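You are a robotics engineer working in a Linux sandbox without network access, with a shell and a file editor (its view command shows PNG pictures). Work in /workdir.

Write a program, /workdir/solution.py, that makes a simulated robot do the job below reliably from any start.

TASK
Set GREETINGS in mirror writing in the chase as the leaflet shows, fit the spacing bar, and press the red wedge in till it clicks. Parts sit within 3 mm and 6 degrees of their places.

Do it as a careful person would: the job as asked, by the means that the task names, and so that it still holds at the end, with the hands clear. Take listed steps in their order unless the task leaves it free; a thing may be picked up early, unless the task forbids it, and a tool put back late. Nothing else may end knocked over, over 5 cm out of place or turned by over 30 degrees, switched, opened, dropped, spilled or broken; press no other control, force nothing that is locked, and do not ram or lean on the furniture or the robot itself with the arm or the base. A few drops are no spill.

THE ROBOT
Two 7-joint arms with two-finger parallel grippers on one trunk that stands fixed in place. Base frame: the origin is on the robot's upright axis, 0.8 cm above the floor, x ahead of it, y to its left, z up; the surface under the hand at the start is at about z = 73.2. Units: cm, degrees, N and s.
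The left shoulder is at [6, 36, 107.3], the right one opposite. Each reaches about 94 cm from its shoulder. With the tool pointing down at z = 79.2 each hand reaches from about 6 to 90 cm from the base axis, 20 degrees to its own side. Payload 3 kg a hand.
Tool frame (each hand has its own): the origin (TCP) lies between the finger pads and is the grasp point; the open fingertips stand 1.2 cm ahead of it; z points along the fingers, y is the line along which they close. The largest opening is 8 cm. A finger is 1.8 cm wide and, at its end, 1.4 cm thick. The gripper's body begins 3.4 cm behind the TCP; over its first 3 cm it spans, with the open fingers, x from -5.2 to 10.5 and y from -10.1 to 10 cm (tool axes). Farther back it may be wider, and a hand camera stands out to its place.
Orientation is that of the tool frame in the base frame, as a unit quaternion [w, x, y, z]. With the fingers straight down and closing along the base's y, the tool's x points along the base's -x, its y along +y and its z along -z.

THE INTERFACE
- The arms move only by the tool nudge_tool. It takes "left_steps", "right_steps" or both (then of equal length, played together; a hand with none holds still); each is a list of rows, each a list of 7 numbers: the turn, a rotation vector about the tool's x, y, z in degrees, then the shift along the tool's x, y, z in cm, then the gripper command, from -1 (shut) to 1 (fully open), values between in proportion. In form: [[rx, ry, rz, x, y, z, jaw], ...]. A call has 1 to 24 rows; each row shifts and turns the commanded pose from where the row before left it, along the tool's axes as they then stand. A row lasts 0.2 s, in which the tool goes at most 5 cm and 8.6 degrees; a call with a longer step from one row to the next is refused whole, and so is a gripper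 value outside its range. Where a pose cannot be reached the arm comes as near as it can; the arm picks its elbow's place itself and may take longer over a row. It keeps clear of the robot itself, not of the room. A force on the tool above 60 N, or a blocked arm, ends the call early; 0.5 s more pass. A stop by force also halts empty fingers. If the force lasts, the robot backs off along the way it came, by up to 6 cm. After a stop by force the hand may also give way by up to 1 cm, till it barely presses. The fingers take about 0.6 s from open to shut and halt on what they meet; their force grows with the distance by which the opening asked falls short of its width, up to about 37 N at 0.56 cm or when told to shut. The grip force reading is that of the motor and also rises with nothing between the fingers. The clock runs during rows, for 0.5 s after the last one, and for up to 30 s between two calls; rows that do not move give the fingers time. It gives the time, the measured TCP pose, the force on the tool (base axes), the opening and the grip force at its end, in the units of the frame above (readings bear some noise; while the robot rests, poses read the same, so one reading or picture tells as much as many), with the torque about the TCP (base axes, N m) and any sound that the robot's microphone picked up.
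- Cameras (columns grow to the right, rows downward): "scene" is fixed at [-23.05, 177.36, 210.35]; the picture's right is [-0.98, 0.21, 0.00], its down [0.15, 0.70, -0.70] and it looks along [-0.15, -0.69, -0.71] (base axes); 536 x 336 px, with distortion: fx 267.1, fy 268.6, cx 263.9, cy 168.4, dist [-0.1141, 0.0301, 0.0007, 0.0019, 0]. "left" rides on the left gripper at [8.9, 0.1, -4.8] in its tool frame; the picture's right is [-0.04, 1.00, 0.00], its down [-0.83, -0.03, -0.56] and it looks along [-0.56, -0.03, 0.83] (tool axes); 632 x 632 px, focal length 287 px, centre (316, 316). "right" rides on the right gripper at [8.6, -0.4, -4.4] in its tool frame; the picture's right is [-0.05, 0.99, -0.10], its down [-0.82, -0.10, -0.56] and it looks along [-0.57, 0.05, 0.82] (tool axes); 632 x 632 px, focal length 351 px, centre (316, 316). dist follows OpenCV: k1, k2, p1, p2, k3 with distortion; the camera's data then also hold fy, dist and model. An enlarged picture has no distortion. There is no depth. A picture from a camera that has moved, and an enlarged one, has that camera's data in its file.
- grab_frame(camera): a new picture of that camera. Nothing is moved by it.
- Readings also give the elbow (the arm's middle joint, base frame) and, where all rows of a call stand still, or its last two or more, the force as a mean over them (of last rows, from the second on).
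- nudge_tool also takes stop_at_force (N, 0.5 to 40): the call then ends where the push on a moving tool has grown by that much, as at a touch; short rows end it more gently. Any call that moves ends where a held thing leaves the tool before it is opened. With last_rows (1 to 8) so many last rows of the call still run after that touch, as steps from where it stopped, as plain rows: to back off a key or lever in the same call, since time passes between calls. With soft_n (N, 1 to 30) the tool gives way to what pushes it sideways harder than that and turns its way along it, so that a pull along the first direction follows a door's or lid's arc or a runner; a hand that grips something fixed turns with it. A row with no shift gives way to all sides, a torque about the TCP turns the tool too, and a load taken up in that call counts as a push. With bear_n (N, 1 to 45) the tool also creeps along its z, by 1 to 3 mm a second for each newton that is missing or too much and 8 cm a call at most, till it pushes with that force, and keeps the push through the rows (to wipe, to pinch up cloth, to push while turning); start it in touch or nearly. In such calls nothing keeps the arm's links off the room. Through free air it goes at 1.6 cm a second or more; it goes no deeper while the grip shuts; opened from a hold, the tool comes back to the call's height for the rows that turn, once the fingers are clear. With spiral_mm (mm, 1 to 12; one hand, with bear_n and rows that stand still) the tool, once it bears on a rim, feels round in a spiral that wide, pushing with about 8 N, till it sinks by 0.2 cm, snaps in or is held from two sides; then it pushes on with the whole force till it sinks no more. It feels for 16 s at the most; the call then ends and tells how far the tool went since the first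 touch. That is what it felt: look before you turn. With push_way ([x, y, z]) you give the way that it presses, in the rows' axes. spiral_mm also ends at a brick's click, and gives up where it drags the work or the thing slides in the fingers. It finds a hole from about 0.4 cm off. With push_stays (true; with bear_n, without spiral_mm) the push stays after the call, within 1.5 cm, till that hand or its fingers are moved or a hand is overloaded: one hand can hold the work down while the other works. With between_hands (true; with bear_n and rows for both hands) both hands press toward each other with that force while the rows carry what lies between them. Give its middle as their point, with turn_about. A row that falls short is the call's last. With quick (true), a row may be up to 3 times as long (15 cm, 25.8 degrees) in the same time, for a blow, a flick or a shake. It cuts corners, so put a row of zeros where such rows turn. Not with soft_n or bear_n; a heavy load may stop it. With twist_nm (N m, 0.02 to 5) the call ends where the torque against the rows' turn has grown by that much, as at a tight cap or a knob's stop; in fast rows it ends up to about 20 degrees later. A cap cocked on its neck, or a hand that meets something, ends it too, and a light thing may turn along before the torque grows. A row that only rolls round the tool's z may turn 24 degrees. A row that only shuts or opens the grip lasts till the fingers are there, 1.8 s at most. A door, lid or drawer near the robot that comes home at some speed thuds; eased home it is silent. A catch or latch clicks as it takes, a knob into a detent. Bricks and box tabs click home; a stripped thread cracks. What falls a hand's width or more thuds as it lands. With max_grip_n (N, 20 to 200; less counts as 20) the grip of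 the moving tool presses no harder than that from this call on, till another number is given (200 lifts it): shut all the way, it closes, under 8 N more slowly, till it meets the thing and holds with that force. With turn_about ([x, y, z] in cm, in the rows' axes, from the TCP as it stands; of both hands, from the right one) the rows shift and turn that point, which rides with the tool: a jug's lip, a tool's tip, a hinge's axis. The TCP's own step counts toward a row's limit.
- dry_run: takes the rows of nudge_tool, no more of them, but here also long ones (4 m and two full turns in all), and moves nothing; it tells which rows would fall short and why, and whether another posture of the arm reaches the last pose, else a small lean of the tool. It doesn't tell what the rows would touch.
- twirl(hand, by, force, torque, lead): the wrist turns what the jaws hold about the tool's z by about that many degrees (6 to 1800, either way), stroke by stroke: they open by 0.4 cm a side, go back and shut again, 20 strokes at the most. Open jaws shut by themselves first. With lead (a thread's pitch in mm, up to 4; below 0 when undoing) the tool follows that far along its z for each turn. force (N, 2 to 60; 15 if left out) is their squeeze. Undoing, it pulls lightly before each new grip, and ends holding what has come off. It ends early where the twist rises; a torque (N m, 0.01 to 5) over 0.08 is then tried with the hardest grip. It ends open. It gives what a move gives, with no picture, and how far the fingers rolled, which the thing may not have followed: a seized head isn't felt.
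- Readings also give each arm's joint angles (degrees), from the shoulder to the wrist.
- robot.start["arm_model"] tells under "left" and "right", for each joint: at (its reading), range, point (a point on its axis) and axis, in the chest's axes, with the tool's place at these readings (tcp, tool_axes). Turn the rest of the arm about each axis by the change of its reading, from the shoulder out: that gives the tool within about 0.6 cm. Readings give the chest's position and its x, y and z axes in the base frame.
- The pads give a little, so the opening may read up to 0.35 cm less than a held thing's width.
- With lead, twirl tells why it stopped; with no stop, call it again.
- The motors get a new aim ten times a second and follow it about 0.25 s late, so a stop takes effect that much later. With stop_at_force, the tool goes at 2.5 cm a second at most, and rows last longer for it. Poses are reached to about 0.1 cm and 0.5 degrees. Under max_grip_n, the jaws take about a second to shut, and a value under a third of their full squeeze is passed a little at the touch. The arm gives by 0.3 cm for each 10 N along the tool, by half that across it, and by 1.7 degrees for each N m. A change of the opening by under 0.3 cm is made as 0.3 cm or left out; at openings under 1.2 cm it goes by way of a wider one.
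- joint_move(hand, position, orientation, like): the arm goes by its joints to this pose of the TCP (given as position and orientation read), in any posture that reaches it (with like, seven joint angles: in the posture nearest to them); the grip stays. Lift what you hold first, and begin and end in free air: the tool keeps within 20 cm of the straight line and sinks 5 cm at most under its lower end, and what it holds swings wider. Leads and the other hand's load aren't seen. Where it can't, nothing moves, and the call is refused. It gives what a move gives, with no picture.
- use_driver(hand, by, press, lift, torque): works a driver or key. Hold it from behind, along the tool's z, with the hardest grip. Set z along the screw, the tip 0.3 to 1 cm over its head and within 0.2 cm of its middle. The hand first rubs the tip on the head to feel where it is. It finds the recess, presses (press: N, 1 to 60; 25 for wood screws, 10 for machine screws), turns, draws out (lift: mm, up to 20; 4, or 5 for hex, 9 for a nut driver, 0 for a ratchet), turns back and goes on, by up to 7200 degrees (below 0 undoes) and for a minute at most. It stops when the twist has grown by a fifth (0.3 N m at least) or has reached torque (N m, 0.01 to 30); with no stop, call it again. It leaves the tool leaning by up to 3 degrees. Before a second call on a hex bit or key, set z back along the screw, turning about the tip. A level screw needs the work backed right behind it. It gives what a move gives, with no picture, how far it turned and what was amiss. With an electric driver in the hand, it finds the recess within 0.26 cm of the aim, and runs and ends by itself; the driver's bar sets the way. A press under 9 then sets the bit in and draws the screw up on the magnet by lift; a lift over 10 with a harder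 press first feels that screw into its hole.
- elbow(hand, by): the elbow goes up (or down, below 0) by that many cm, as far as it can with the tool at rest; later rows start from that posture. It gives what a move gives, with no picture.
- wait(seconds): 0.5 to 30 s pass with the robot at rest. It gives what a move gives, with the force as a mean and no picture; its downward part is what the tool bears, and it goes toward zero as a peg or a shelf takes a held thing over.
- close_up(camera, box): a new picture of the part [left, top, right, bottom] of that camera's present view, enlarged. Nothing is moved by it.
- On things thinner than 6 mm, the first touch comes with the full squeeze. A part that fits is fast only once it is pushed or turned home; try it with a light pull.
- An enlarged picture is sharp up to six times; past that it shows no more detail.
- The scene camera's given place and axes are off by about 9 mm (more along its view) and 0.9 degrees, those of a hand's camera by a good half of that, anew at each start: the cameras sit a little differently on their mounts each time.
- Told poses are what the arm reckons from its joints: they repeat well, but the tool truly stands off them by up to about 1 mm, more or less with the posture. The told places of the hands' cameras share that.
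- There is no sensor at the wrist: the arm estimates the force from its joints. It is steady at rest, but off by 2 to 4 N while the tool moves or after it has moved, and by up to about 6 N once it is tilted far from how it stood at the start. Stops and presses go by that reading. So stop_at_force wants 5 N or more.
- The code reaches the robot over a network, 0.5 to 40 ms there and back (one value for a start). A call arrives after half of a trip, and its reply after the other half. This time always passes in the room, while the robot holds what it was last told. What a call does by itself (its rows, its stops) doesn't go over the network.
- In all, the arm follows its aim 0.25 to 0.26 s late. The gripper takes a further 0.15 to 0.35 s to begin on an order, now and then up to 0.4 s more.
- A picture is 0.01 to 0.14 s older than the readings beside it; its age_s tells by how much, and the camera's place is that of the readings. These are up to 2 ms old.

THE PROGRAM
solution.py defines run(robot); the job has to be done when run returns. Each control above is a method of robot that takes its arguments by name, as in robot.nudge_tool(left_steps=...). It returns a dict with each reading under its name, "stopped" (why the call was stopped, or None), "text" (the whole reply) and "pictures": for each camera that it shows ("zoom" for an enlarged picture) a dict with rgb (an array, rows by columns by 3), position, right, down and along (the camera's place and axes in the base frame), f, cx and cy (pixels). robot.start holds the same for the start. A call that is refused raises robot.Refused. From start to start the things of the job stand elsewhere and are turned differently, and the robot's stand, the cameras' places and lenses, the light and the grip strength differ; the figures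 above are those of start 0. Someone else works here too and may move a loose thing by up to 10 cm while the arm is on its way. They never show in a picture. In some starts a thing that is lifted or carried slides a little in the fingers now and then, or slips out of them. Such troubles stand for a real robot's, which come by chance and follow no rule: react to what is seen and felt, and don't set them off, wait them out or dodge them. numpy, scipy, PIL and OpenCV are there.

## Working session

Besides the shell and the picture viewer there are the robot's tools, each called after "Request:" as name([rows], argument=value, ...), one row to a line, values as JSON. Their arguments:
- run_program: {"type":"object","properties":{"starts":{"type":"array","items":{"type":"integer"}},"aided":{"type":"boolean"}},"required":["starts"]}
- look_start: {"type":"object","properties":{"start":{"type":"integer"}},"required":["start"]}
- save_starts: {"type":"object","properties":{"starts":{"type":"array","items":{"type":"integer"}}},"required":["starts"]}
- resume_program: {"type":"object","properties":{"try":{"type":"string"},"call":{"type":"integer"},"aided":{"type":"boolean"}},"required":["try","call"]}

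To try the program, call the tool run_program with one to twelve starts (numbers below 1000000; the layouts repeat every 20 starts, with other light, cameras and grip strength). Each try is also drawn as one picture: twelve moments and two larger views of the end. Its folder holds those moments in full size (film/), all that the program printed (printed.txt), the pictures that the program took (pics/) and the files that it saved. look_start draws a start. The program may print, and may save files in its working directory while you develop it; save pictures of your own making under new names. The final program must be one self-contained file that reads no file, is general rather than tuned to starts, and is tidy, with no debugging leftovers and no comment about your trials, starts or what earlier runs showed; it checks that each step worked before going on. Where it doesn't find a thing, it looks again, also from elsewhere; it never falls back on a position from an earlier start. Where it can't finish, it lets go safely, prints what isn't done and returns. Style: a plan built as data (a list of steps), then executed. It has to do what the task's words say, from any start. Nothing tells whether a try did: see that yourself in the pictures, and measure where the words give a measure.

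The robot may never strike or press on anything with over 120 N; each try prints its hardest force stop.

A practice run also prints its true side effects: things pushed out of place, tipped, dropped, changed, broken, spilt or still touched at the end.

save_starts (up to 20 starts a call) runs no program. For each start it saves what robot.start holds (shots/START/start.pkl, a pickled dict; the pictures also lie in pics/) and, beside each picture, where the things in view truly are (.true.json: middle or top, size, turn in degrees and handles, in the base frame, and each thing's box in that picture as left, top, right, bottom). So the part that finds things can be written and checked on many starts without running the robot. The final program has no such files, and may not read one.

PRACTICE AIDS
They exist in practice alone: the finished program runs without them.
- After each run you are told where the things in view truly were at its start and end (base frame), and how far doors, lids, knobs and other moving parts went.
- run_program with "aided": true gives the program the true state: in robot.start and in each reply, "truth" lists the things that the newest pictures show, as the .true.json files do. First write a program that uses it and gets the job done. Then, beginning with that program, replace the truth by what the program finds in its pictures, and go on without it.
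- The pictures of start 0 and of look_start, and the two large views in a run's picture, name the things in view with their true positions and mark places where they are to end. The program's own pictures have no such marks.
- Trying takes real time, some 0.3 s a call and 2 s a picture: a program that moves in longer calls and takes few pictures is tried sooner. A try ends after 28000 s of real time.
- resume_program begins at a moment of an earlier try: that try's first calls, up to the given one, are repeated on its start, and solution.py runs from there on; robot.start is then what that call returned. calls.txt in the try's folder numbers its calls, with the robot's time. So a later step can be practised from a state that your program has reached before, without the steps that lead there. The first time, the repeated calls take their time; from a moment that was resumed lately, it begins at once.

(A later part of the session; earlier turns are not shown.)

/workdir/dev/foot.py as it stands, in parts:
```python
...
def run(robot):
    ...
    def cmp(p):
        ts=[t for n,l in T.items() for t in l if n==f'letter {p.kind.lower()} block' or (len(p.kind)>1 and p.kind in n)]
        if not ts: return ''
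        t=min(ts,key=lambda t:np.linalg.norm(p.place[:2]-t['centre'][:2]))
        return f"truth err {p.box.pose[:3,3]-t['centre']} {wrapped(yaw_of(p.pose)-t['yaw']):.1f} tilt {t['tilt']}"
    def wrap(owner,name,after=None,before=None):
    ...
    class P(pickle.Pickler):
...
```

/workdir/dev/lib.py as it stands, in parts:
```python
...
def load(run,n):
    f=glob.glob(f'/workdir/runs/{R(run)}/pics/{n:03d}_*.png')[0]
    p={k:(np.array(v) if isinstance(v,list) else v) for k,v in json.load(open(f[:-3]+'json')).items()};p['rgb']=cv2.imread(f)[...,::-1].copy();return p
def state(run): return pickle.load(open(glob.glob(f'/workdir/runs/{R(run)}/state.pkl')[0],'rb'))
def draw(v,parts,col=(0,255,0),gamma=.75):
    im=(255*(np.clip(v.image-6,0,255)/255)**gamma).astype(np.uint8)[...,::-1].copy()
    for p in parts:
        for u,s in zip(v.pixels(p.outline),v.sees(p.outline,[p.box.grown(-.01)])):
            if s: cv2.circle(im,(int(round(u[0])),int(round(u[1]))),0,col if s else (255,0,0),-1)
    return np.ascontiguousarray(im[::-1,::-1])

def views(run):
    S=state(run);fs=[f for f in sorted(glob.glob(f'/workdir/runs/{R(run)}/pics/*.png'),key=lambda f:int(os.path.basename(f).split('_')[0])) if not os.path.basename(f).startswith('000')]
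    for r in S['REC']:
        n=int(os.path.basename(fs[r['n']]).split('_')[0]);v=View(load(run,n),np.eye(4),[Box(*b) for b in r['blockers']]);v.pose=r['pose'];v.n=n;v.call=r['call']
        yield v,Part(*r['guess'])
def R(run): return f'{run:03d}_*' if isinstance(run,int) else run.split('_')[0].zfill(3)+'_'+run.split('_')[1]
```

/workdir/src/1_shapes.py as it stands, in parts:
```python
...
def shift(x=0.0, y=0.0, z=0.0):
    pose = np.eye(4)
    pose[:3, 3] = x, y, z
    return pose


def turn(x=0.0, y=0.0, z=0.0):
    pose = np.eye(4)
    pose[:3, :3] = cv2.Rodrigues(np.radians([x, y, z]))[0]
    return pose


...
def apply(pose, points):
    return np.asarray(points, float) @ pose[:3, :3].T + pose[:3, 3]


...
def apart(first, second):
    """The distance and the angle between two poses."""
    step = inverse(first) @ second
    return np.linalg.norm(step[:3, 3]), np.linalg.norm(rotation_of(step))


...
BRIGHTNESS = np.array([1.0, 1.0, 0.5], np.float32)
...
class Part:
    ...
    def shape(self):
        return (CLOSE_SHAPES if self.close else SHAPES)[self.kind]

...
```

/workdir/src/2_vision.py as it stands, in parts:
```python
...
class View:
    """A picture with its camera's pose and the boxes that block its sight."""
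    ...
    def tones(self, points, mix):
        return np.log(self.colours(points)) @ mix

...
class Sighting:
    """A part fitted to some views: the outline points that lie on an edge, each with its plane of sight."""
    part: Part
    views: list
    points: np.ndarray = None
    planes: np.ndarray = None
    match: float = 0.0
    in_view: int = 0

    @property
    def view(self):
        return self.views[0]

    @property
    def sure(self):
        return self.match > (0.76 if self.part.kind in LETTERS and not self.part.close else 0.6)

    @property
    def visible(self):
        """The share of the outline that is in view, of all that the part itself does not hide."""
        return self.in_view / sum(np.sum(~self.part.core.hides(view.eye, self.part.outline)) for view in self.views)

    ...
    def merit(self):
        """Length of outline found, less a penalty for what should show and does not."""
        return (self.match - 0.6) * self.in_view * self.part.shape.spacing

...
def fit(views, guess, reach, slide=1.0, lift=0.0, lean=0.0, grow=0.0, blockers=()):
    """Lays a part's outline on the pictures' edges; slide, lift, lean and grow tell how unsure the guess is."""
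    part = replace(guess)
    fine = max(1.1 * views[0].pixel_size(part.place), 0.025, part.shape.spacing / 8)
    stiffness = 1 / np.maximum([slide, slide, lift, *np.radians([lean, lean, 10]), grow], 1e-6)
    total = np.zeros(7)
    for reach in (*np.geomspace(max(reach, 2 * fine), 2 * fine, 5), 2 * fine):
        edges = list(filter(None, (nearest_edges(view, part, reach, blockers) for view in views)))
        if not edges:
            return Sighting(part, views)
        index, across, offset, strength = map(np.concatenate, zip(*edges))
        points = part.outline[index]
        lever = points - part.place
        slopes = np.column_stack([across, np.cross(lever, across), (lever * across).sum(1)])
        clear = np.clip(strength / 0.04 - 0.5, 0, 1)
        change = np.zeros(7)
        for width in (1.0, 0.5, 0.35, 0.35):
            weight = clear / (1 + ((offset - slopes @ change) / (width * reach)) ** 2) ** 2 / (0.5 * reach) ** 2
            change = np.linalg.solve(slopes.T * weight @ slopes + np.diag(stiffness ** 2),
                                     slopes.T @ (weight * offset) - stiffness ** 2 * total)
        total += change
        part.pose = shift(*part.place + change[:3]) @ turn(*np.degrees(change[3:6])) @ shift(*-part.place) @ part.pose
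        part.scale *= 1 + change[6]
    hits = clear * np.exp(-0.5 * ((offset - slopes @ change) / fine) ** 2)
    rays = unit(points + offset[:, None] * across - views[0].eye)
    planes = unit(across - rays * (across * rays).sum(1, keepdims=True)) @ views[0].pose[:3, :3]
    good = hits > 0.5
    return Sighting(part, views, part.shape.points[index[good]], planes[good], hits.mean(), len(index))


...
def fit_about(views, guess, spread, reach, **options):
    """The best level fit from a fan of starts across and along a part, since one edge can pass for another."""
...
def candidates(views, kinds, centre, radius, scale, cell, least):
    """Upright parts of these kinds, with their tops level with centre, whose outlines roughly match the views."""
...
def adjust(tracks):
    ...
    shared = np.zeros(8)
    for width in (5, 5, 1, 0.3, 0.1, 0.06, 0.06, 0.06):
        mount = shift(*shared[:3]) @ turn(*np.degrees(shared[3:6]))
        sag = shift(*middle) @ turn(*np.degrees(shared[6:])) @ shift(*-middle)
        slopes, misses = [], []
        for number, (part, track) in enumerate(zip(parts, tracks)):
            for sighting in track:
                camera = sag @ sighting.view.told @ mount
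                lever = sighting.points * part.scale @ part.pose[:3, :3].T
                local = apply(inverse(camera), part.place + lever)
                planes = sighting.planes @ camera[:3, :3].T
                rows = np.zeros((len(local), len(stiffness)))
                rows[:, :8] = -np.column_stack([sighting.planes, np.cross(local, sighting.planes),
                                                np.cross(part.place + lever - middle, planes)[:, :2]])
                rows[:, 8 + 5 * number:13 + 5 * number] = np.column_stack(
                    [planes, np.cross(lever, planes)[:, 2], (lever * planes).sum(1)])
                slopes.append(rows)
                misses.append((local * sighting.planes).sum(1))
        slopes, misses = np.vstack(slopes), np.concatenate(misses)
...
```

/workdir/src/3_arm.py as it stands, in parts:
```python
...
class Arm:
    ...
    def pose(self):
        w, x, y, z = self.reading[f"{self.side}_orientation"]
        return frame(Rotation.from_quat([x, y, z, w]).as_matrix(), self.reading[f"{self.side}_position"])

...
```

Request:
run_program(starts=[11,21,23,24,26,29], aided=true)

```text
start 11: the program ran to its end; ended at 99 s after 52 calls; force stops 0; side effects: none; picture: runs/015_start11/film.png
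truly, at the start (base frame, cm): type chase middle [63.6, -5.5, 75.5], turned -75.0 degrees; letter g block middle [56.3, 22.5, 76.1], turned 153.0 degrees; letter r block middle [64.1, 27.5, 76.1], turned 99.0 degrees; letter e block middle [64.5, 17.7, 76.1], turned 36.0 degrees; letter e block middle [55.0, 35.7, 76.1], turned 162.0 degrees; letter t block middle [70.8, 31.1, 76.1], turned 105.0 degrees; letter i block middle [71.0, 20.8, 76.1], turned 100.0 degrees; letter n block middle [58.1, 17.1, 76.1], turned -9.0 degrees; letter g block middle [60.2, 38.4, 76.1], turned 73.0 degrees; letter s block middle [61.7, 32.1, 76.1], turned 130.0 degrees; spacing bar middle [71.2, -33.7, 76.0], turned -142.0 degrees; red wedge middle [64.4, -31.2, 76.0], turned 133.0 degrees; letter o block middle [55.4, 30.3, 76.1], turned -81.0 degrees; type tray middle [63.3, 28.3, 75.0], turned -81.0 degrees; letter l block middle [69.1, 38.7, 76.2], turned -83.0 degrees; letter a block middle [71.1, 26.4, 76.2], turned 102.0 degrees
truly, at the end (base frame, cm): type chase middle [63.6, -5.5, 75.5], turned -75.0 degrees; letter g block middle [56.3, 22.5, 76.1], turned 153.0 degrees; letter r block middle [64.1, 27.5, 76.1], turned 99.0 degrees; letter e block middle [64.5, 17.7, 76.1], turned 36.0 degrees; letter e block middle [55.0, 35.7, 76.1], turned 162.0 degrees; letter t block middle [70.8, 31.1, 76.1], turned 105.0 degrees; letter i block middle [71.0, 20.8, 76.1], turned 100.0 degrees; letter n block middle [61.3, 21.7, 76.1], turned -9.0 degrees; letter g block middle [60.2, 38.4, 76.1], turned 73.0 degrees; letter s block middle [61.7, 32.1, 76.1], turned 130.0 degrees; spacing bar middle [71.2, -33.7, 76.0], turned -142.0 degrees; red wedge middle [64.4, -31.2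, 76.0], turned 133.0 degrees; letter o block middle [55.4, 30.3, 76.1], turned -81.0 degrees; type tray middle [63.3, 28.3, 75.0], turned -81.0 degrees; letter a block middle [71.1, 26.4, 76.2], turned 102.0 degrees; letter l block middle [69.1, 38.7, 76.2], turned -83.0 degrees
While trying to bar test: the fingers did not shut on the bar.
Not done: bar test.

start 21: the program ran to its end; ended at 136 s after 85 calls; force stops 0; side effects: none; picture: runs/015_start21/film.png
truly, at the start (base frame, cm): type chase middle [73.9, -14.0, 74.3], turned -79.0 degrees; letter g block middle [70.0, 29.6, 75.0], turned 177.0 degrees; letter r block middle [74.4, 9.9, 75.0], turned -173.0 degrees; letter e block middle [70.5, 22.5, 75.0], turned -61.0 degrees; letter e block middle [75.7, 16.4, 75.0], turned -71.0 degrees; letter t block middle [62.7, 27.6, 75.0], turned -128.0 degrees; letter i block middle [71.0, -38.2, 74.9], turned 143.0 degrees; letter n block middle [81.5, 25.2, 75.0], turned -20.0 degrees; letter g block middle [67.8, 10.2, 75.0], turned 73.0 degrees; letter s block middle [66.7, 15.7, 75.0], turned -43.0 degrees; spacing bar middle [76.1, -43.2, 74.7], turned -175.0 degrees; red wedge middle [81.4, 12.0, 74.8], turned 167.0 degrees; letter o block middle [66.0, 21.1, 75.0], turned -73.0 degrees; type tray middle [73.8, 20.3, 73.9], turned -73.0 degrees; furniture tray middle [75.1, -41.6, 73.8], turned -80.0 degrees; letter a block middle [81.7, 19.5, 75.0], turned 110.0 degrees
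truly, at the end (base frame, cm): type chase middle [73.9, -14.0, 74.3], turned -79.0 degrees; letter g block middle [70.0, 29.6, 75.0], turned 177.0 degrees; letter r block middle [74.4, 9.9, 75.0], turned -173.0 degrees; letter e block middle [70.5, 22.5, 75.0], turned -61.0 degrees; letter e block middle [75.7, 16.4, 75.0], turned -71.0 degrees; letter t block middle [62.7, 27.6, 75.0], turned -128.0 degrees; letter i block middle [71.0, -38.2, 74.9], turned 143.0 degrees; letter n block middle [81.5, 25.2, 75.0], turned -20.0 degrees; letter g block middle [67.8, 10.2, 75.0], turned 73.0 degrees; letter s block middle [66.7, 15.7, 75.0], turned -43.0 degrees; spacing bar middle [76.1, -43.2, 74.7], turned -175.0 degrees; red wedge middle [81.4, 12.0, 74.8], turned 166.0 degrees; letter a block middle [81.7, 19.5, 75.0], turned 110.0 degrees; type tray middle [73.8, 20.3, 73.9], turned -73.0 degrees; letter o block middle [66.0, 21.1, 75.0], turned -73.0 degrees; letter l block middle [78.2, 31.0, 75.0], turned -75.0 degrees
Done.

start 23: the program ran to its end; ended at 105 s after 52 calls; force stops 0; side effects: none; picture: runs/015_start23/film.png
truly, at the start (base frame, cm): type chase middle [75.0, -29.3, 74.9], turned -127.0 degrees; letter g block middle [85.0, 5.9, 75.6], turned -112.0 degrees; letter r block middle [79.9, 6.7, 75.6], turned 85.0 degrees; letter e block middle [73.1, -2.3, 75.6], turned -179.0 degrees; letter e block middle [75.6, 15.5, 75.6], turned -168.0 degrees; letter t block middle [72.0, 6.2, 75.6], turned -53.0 degrees; letter i block middle [80.4, -4.6, 75.6], turned 22.0 degrees; letter n block middle [67.5, 3.0, 75.6], turned 82.0 degrees; letter g block middle [83.2, 13.0, 75.6], turned -42.0 degrees; letter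 s block middle [75.7, 2.4, 75.6], turned -25.0 degrees; spacing bar middle [69.5, -57.9, 75.4], turned 1.0 degrees; red wedge middle [64.8, -53.1, 75.5], turned 11.0 degrees; furniture tray middle [69.1, -55.1, 74.4], turned -82.0 degrees
truly, at the end (base frame, cm): type chase middle [75.0, -29.3, 74.9], turned -127.0 degrees; letter g block middle [85.0, 5.9, 75.6], turned -112.0 degrees; letter r block middle [79.9, 6.7, 75.6], turned 85.0 degrees; letter e block middle [73.1, -2.3, 75.6], turned -179.0 degrees; letter e block middle [75.6, 15.5, 75.6], turned -168.0 degrees; letter t block middle [72.0, 6.2, 75.6], turned -53.0 degrees; letter i block middle [80.4, -4.6, 75.6], turned 22.0 degrees; letter n block middle [67.5, 3.0, 75.6], turned 82.0 degrees; letter g block middle [83.2, 13.0, 75.6], turned -42.0 degrees; letter s block middle [75.7, 2.4, 75.6], turned -25.0 degrees; spacing bar middle [69.5, -57.9, 75.4], turned 1.0 degrees; red wedge middle [64.8, -53.1, 75.5], turned 11.0 degrees; letter o block middle [73.9, 11.2, 75.5], turned -122.0 degrees; type tray middle [78.0, 5.4, 74.4], turned -122.0 degrees; letter a block middle [82.1, -0.4, 75.7], turned 61.0 degrees; letter l block middle [87.9, 9.1, 75.6], turned -124.0 degrees
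While trying to bar test: the fingers did not shut on the bar.
Not done: bar test.

start 24: the program ran to its end; ended at 178 s after 102 calls; force stops 0; side effects: none; picture: runs/015_start24/film.png
truly, at the start (base frame, cm): type chase middle [78.0, -19.3, 74.7], turned -82.0 degrees; letter g block middle [62.2, 25.4, 75.4], turned -43.0 degrees; letter r block middle [70.0, 14.5, 75.4], turned 152.0 degrees; letter e block middle [58.3, 21.0, 75.4], turned -106.0 degrees; letter e block middle [63.1, 12.4, 75.4], turned 31.0 degrees; letter t block middle [66.7, 21.2, 75.4], turned -112.0 degrees; letter i block middle [79.3, 12.8, 75.4], turned 164.0 degrees; letter n block middle [73.4, 24.4, 75.4], turned -20.0 degrees; letter g block middle [65.3, 6.4, 75.4], turned -76.0 degrees; letter s block middle [70.6, 7.2, 75.4], turned -96.0 degrees; spacing bar middle [76.6, -45.5, 75.2], turned -171.0 degrees; red wedge middle [71.5, -38.7, 75.2], turned 85.0 degrees; letter o block middle [59.9, 15.5, 75.4], turned -61.0 degrees; letter l block middle [69.8, 28.1, 75.4], turned -63.0 degrees; type tray middle [67.8, 16.4, 74.2], turned -61.0 degrees; furniture tray middle [76.6, -43.4, 74.2], turned -89.0 degrees
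truly, at the end (base frame, cm): type chase middle [78.0, -19.3, 74.7], turned -82.0 degrees; letter g block middle [62.2, 25.4, 75.4], turned -43.0 degrees; letter r block middle [70.0, 14.5, 75.4], turned 152.0 degrees; letter e block middle [58.3, 21.0, 75.4], turned -106.0 degrees; letter e block middle [63.1, 12.4, 75.4], turned 31.0 degrees; letter t block middle [66.7, 21.2, 75.4], turned -112.0 degrees; letter i block middle [79.3, 12.8, 75.4], turned 164.0 degrees; letter n block middle [73.4, 24.4, 75.4], turned -20.0 degrees; letter g block middle [65.3, 6.4, 75.4], turned -76.0 degrees; letter s block middle [70.6, 7.2, 75.4], turned -96.0 degrees; spacing bar middle [76.3, -45.6, 75.2], turned -171.0 degrees; red wedge middle [71.5, -39.1, 75.2], turned 86.0 degrees; furniture tray middle [76.6, -43.4, 74.2], turned -89.0 degrees; type leaflet middle [99.7, -12.9, 87.0], turned -82.0 degrees; letter l block middle [69.8, 28.1, 75.4], turned -63.0 degrees; letter o block middle [59.9, 15.5, 75.4], turned -61.0 degrees
Done.

start 26: the program ran to its end; ended at 135 s after 85 calls; force stops 0; side effects: none; picture: runs/015_start26/film.png
truly, at the start (base frame, cm): type chase middle [69.6, -16.6, 74.1], turned -99.0 degrees; letter g block middle [71.7, 10.1, 74.8], turned -2.0 degrees; letter r block middle [77.4, 2.8, 74.8], turned 87.0 degrees; letter e block middle [72.6, 20.6, 74.8], turned -10.0 degrees; letter e block middle [79.1, 9.5, 74.8], turned 34.0 degrees; letter t block middle [76.7, 14.9, 74.8], turned 58.0 degrees; letter i block middle [83.1, 5.5, 74.8], turned -132.0 degrees; letter n block middle [77.2, 21.1, 74.8], turned 100.0 degrees; letter g block middle [83.4, 16.1, 74.8], turned -43.0 degrees; letter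 s block middle [72.4, 3.3, 74.8], turned -87.0 degrees; spacing bar middle [70.9, -45.0, 74.6], turned 162.0 degrees; red wedge middle [67.7, -36.8, 74.7], turned 101.0 degrees; letter o block middle [71.4, 14.9, 74.9], turned -89.0 degrees; furniture tray middle [70.9, -42.0, 73.6], turned -104.0 degrees; type tray middle [78.1, 12.3, 73.6], turned -89.0 degrees
truly, at the end (base frame, cm): type chase middle [69.6, -16.6, 74.1], turned -99.0 degrees; letter g block middle [71.7, 10.1, 74.8], turned -2.0 degrees; letter r block middle [77.4, 2.8, 74.8], turned 87.0 degrees; letter e block middle [72.6, 20.6, 74.8], turned -10.0 degrees; letter e block middle [79.1, 9.5, 74.8], turned 34.0 degrees; letter t block middle [76.7, 14.9, 74.8], turned 58.0 degrees; letter i block middle [83.1, 5.5, 74.8], turned -132.0 degrees; letter n block middle [77.2, 21.1, 74.8], turned 100.0 degrees; letter g block middle [83.4, 16.1, 74.8], turned -43.0 degrees; letter s block middle [72.4, 3.3, 74.8], turned -87.0 degrees; spacing bar middle [70.9, -45.0, 74.6], turned 162.0 degrees; red wedge middle [67.6, -36.7, 74.7], turned 100.0 degrees; furniture tray middle [71.0, -42.0, 73.6], turned -104.0 degrees; type leaflet middle [99.7, -19.6, 86.5], turned -97.0 degrees; red t-shirt middle [67.1, -78.0, 77.1], its own corners (two of the hem, then the upper outer ends) [[66.1, -74.5, 73.8], [64.5, -76.7, 73.8], [68.0, -85.7, 73.7], [61.7, -67.4, 73.7]], the middle of its top edge [70.8, -73.3, 73.8], 20% lying open
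Done.

start 29: the program ran to its end; ended at 100 s after 52 calls; force stops 0; side effects: none; picture: runs/015_start29/film.png
truly, at the start (base frame, cm): type chase middle [76.2, -18.0, 75.0], turned -73.0 degrees; letter g block middle [82.0, 15.9, 75.7], turned -32.0 degrees; letter r block middle [69.0, 9.9, 75.7], turned -4.0 degrees; letter e block middle [74.0, 13.8, 75.7], turned 19.0 degrees; letter e block middle [68.2, 19.8, 75.7], turned 84.0 degrees; letter t block middle [76.2, 3.7, 75.7], turned 122.0 degrees; letter i block middle [82.8, 6.0, 75.7], turned -61.0 degrees; letter n block middle [68.8, 2.8, 75.7], turned -35.0 degrees; letter g block middle [74.2, 21.4, 75.7], turned -28.0 degrees; letter s block middle [74.1, 7.9, 75.7], turned 77.0 degrees; spacing bar middle [81.8, -47.0, 75.5], turned -153.0 degrees; red wedge middle [76.2, -44.2, 75.6], turned 127.0 degrees; letter o block middle [68.5, 14.8, 75.7], turned -84.0 degrees; furniture tray middle [80.4, -44.4, 74.5], turned -63.0 degrees; type tray middle [75.2, 12.6, 74.5], turned -84.0 degrees; letter l block middle [80.6, 22.1, 75.7], turned -86.0 degrees
truly, at the end (base frame, cm): type chase middle [76.2, -18.0, 75.0], turned -73.0 degrees; letter g block middle [82.0, 15.9, 75.7], turned -32.0 degrees; letter r block middle [69.0, 9.9, 75.7], turned -4.0 degrees; letter e block middle [74.0, 13.8, 75.7], turned 19.0 degrees; letter e block middle [68.2, 19.8, 75.7], turned 84.0 degrees; letter t block middle [76.2, 3.7, 75.7], turned 122.0 degrees; letter i block middle [82.8, 6.0, 75.7], turned -61.0 degrees; letter n block middle [68.8, 2.8, 75.7], turned -35.0 degrees; letter g block middle [74.2, 21.4, 75.7], turned -28.0 degrees; letter s block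 middle [74.1, 7.9, 75.7], turned 77.0 degrees; spacing bar middle [81.8, -47.0, 75.5], turned -153.0 degrees; red wedge middle [76.2, -44.2, 75.6], turned 127.0 degrees; letter o block middle [68.5, 14.8, 75.7], turned -84.0 degrees; type tray middle [75.2, 12.6, 74.5], turned -84.0 degrees; letter a block middle [81.9, 10.3, 75.6], turned 99.0 degrees; letter l block middle [80.6, 22.1, 75.7], turned -86.0 degrees
While trying to bar test: the fingers did not shut on the bar.
Not done: bar test.
```

```bash
cd /workdir && for s in 11 21 23 24 26 29; do echo "--$s"; grep "barfit\|load\|TROUB\|pick\|scan 7" runs/015_start$s/log.txt | awk '!/barfit/ || ($5>"m0.55" && !seen[$9 $10]++)' | sed 's/truth err//; s/  */ /g' | cut -c1-110; done
```

```text
--11
75s #38 barfit 3 m0.69 v1.00 [-18.52 61.02 -0.48] 60.5 tilt 0
75s #38 barfit 3 m0.71 v1.00 [-18.27 59.38 -0.43] -119.5 tilt 0
75s #38 barfit 3 m0.63 v1.00 [-18.6 59.04 -0.81] 60.4 tilt 0
88s #44 barfit 1 m0.71 v0.86 [-18.59 59.69 -0.43] -119.0 tilt 0
98s #52 TROUBLE the fingers did not shut on the bar
--21
76s #38 barfit 3 m0.59 v0.88 [-13.23 62.53 -0.18] -78.5 tilt 0
76s #38 barfit 3 m0.65 v0.80 [11.09 46.83 0.51] 85.8 tilt 0
88s #46 barfit 3 m0.86 v1.00 [ 0.06 -0.13 0.01] -0.7 tilt 0
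88s #46 barfit 3 m0.59 v0.98 [ -0.42 -19.78 -0.25] 175.4 tilt 0
88s #46 barfit 3 m0.71 v1.00 [ 1.53 -0.02 -0.01] 179.3 tilt 0
88s #46 barfit 3 m0.61 v1.00 [ 4.73 0.22 -0.02] -0.7 tilt 0
94s #49 barfit 1 m0.91 v0.84 [ 0.03 -0.1 0.01] -0.7 tilt 0
103s #56 pick bar right final q180 tilt-0 cost 0.5 True [ 76.13 -43.3 75.63] w 1.57
104s #58 load [0.08 0.55] m0.97 [ 0.06 -0.05 0.49] 0.5 [-0.04 -0.11 -0.1 ] -0.8 tilt 0
105s #60 load [0.08 0.43] m0.96 [-0.01 -0.06 0.45] 0.5 [-0.01 -0.17 0.04] -0.3 tilt 1
119s #69 scan 7 ERw wedge [ 0. -0.02 0.12] -0.2 tilt 0
127s #76 pick wedge left final q180 tilt-0 cost 1.4 True [81.4 11.98 75.89] w 2.84
128s #78 load [0.03 0.15] m1.00 [-0.36 0.01 0.55] 0.1 [-0.01 0.03 0.05] -0.3 tilt 0
130s #80 load [0.04 0.31] m1.00 [-0.33 -0. 0.52] 0.1 [-0.01 0.08 0.03] -0.0 tilt 0
--23
78s #38 barfit 3 m0.62 v1.00 [ 5.5 64.55 -0.38] 56.8 tilt 0
78s #38 barfit 3 m0.64 v1.00 [ 0.47 67.92 -0.08] -124.0 tilt 0
93s #44 barfit 1 m0.63 v1.00 [ 0.67 68.05 -0.08] -122.5 tilt 0
105s #52 TROUBLE the fingers did not shut on the bar
--24
74s #38 barfit 3 m0.58 v0.66 [-17.32 56.44 -0.19] 110.5 tilt 0
87s #46 barfit 3 m0.85 v0.96 [-0.05 -0.07 0.1 ] 0.4 tilt 0
87s #46 barfit 3 m0.73 v0.92 [-3.38 -0.62 0.13] -179.6 tilt 0
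87s #46 barfit 3 m0.59 v0.91 [ 1.29 -18.39 0.29] 177.9 tilt 0
87s #46 barfit 3 m0.60 v0.95 [-0.62 -3.51 -0.22] 171.9 tilt 0
140s #67 barfit 1 m0.94 v0.82 [-0.09 -0.1 0.1 ] 0.4 tilt 0
148s #74 pick bar right final q180 tilt-0 cost 0.5 True [ 76.51 -45.6 76.33] w 1.71
150s #76 load [0.32 0.53] m0.96 [-0.26 -0.02 0.53] 0.5 [ 0.2 -0.06 0.06] 0.4 tilt 0
151s #78 load [0.09 0.36] m0.97 [-0.34 -0.03 0.49] 0.4 [ 0.36 -0.07 0.04] 0.4 tilt 1
162s #86 scan 7 w wedge [0.11 0.04 0.13] 0.2 tilt 0
169s #93 pick wedge right final q-0 tilt-0 cost 0.2 True [ 71.61 -38.66 76.41] w 3.12
170s #95 load [0.09 0.17] m1.00 [ 0.34 -0.04 0.4 ] 0.1 [ 0.03 -0.05 0.21] 0.2 tilt 0
172s #97 load [0.02 0.11] m0.99 [ 0.32 -0.04 0.39] 0.3 [ 0.01 -0.05 0.17] -0.3 tilt 0
--26
75s #38 barfit 3 m0.59 v1.00 [-3.18 56.44 -0.61] 105.8 tilt 0
75s #38 barfit 3 m0.59 v1.00 [-2.68 56.92 0.04] 102.6 tilt 0
88s #46 barfit 3 m0.90 v1.00 [ 0.06 0.09 -0.09] 179.6 tilt 0
88s #46 barfit 3 m0.68 v1.00 [-0.98 -1.45 -0.05] 179.6 tilt 0
88s #46 barfit 3 m0.65 v1.00 [ 4.73 -1.47 -0.06] 179.6 tilt 0
97s #50 barfit 1 m0.89 v0.82 [-0.05 0.2 -0.09] 179.5 tilt 0
106s #57 pick bar right final q180 tilt-0 cost 0.5 True [ 70.85 -44.8 75.52] w 1.73
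107s #59 load [0.11 0.15] m0.98 [ 0.1 -0.06 0.41] 0.1 [-0.03 0.08 -0.06] 179.6 tilt 0
108s #61 load [0.06 0.3 ] m0.98 [ 0.12 -0.06 0.35] 0.5 [-0.03 0.17 -0.02] 179.6 tilt 0
118s #69 scan 7 w wedge [ 0.09 0.05 -0.05] -0.6 tilt 0
126s #76 pick wedge right final q-0 tilt-0 cost 0.3 True [ 67.79 -36.75 75.72] w 3.13
127s #78 load [0.09 0.81] m1.00 [ 0.36 -0.08 0.5 ] 0.3 [ 0.06 0. -0.03] -0.4 tilt 0
129s #80 load [0.03 0.19] m1.00 [ 0.37 -0.06 0.52] 0.3 [ 0.1 0.02 -0.02] 0.1 tilt 0
--29
75s #38 barfit 3 m0.76 v1.00 [-15.73 58.22 -0.42] 68.9 tilt 0
75s #38 barfit 3 m0.74 v1.00 [-15.87 59.65 -0.47] 68.9 tilt 0
75s #38 barfit 3 m0.57 v1.00 [-15.84 56.28 -0.48] 65.4 tilt 0
75s #38 barfit 3 m0.58 v1.00 [-15.81 54.68 -0.32] -114.6 tilt 0
89s #44 barfit 1 m0.65 v1.00 [-15.43 58.46 -0.42] 69.1 tilt 0
100s #52 TROUBLE the fingers did not shut on the bar
```

```bash
cd /workdir && python3 - <<'E'
s=open('src/2_vision.py').read()
s=s.replace('''    """A part fitted to some views: the outline points that lie on an edge, each with its plane of sight."""
    part: Part
    views: list
    points: np.ndarray = None
    planes: np.ndarray = None
    match: float = 0.0
    in_view: int = 0

    @property
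    def view(self):
        return self.views[0]
''','''    """A part fitted to some views: the outline points in view, how well each lies on an edge, its plane of sight."""
    part: Part
    views: list
    index: np.ndarray
    hits: np.ndarray
    planes: np.ndarray

    @property
    def view(self):
        return self.views[0]

    @property
    def match(self):
        return self.hits.mean() if len(self.hits) else 0.0

    @property
    def weakest_side(self):
        sides = self.part.shape.normals[self.index].round() @ [1, 2, 0]
        return min((self.hits[sides == side].mean() for side in set(sides)), default=0.0)
''')
s=s.replace("return self.in_view / sum(","return len(self.hits) / sum(").replace("* self.in_view *","* len(self.hits) *")
s=s.replace("return Sighting(part, views)","return Sighting(part, views, np.zeros(0, int), np.zeros(0), np.zeros((0, 3)))")
s=s.replace('''    good = hits > 0.5
    return Sighting(part, views, part.shape.points[index[good]], planes[good], hits.mean(), len(index))''','''    return Sighting(part, views, index, hits, planes)''')
s=s.replace('''                lever = sighting.points * part.scale @ part.pose[:3, :3].T
''','''                index, seen_planes = sighting.index[sighting.hits > 0.5], sighting.planes[sighting.hits > 0.5]
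                lever = part.shape.points[index] * part.scale @ part.pose[:3, :3].T
''')
a=s.index('                planes = sighting.planes @ camera')
s=s[:a]+s[a:].replace("sighting.planes","seen_planes")
open('src/2_vision.py','w').write(s)
E
grep "scan" runs/015_start24/log.txt | cut -c1-50 | head -8
cat > dev/bartest.py <<'E'
exec(open('/workdir/dev/lib.py').read())
def pics(run):
    return [os.path.basename(f)[:-4].split('_') for f in sorted(glob.glob(f'/workdir/runs/{R(run)}/pics/*.png'))]
for run in sys.argv[1:]:
    S=state(run);P=[(int(n),k) for n,k in pics(run) if int(n)>40 and k!='zoom']
    t=np.array(S['T']['spacing bar'][0]['centre'])
    for i in (0,3):
        if len(P)<i+3: continue
        vs=[View(load(run,n),S['mounts'][k]) for n,k in P[i:i+3]]
        c=S['chase'][:3,3]+[0,(30,-28)[i//3],0];c[2]=S['table']+.2+2*S['scale']
        for sc,g in candidates(vs,('bar',),c,22,S['scale'],.2,.25)[:5]:
            f=fit_about(vs,g,.45,.2,lift=.3)
            if f.match>.58:
                x,y=np.meshgrid(np.linspace(-10,10,60),np.linspace(-.65,.65,14),indexing='ij')
                grid=apply(f.part.pose,np.stack([x,y,0*x],-1))
                inner=max(np.ptp(v.tones(grid,BRIGHTNESS).mean(0)) for v in vs)
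                print(run,i,'TRUE' if np.linalg.norm((f.part.place-t)[:2])<.6 else '    ',f'{sc:.2f} m{f.match:.2f} weakest {f.weakest_side:.2f} inner {inner:.2f}')
E
python3 dev/bartest.py 15_start{11,21,23,24,26,29}
```

```text
68s #33   scan 17 NRASGTI I truth err [ 0.03  0.19
81s #41   scan 17 w wedge truth err [ 0.06  0.02 -
92s #48   scan 17 SI S truth err [ 0.01  0.12 -0.0
98s #50   scan 17 nothing
108s #53   scan 17 AI I truth err [-0.02  0.05 -0.
116s #56   scan 17 nothing
120s #58   scan 17 w wedge truth err [ 0.1  -0.12 
128s #61   scan 17 NRALIT N truth err [ 0.08  0.06
15_start11 0      0.48 m0.69 weakest 0.49 inner 1.31
15_start11 0      0.47 m0.71 weakest 0.52 inner 1.38
15_start11 0      0.46 m0.69 weakest 0.50 inner 1.31
15_start11 0      0.45 m0.63 weakest 0.44 inner 1.44
15_start21 0      0.41 m0.59 weakest 0.33 inner 1.86
15_start21 0      0.40 m0.61 weakest 0.30 inner 0.77
15_start21 3 TRUE 0.65 m0.86 weakest 0.77 inner 0.41
15_start21 3      0.52 m0.59 weakest 0.51 inner 1.76
15_start21 3      0.44 m0.71 weakest 0.30 inner 0.44
15_start23 0      0.46 m0.62 weakest 0.56 inner 0.70
15_start23 0      0.45 m0.64 weakest 0.59 inner 0.68
15_start24 3 TRUE 0.77 m0.85 weakest 0.38 inner 0.41
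15_start24 3      0.46 m0.73 weakest 0.29 inner 0.32
15_start24 3      0.44 m0.60 weakest 0.29 inner 1.02
15_start26 0      0.54 m0.59 weakest 0.49 inner 1.02
15_start26 0      0.50 m0.59 weakest 0.54 inner 0.21
15_start26 3 TRUE 0.67 m0.90 weakest 0.79 inner 0.36
15_start26 3      0.66 m0.68 weakest 0.46 inner 2.93
15_start26 3      0.39 m0.65 weakest 0.26 inner 0.40
15_start29 0      0.55 m0.76 weakest 0.56 inner 2.52
15_start29 0      0.45 m0.74 weakest 0.57 inner 2.59
15_start29 0      0.42 m0.58 weakest 0.54 inner 1.01
```

```bash
cd /workdir && cat > /tmp/t5.py <<'E'
exec(open('dev/lib.py').read())
V=[(v,g) for v,g in views('15_start24') if g.kind in('bar',)]
ims=[]
for v,g in V[-3:-1]:
    f=fit_about([v],g,.45,.15) if not g.close else fit([v],g,.2,slide=.5,lift=.5,lean=10)
    print(v.n,f.match,f.weakest_side,apart(f.part.pose,g.pose))
    ims.append(draw(v,[f.part])[:,120:520])
v=View(load('15_start24',V[1][0].n),state('15_start24')['mounts']['right'])
ims.append(draw(v,[Part('bar',shift(76.55,-45.57,76.33)@turn(z=9.4),g.scale)])[:,120:520])
cv2.imwrite('out/a.png',np.hstack(ims))
E
python3 /tmp/t5.py
```

```text
86 0.9387735300021453 0.9027838423074882 (np.float64(0.4776070101095577), np.float64(0.03509896613834023))
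96 0.9581257020184505 0.9368751800509468 (np.float64(0.3204835294287693), np.float64(0.5286402564558886))
```

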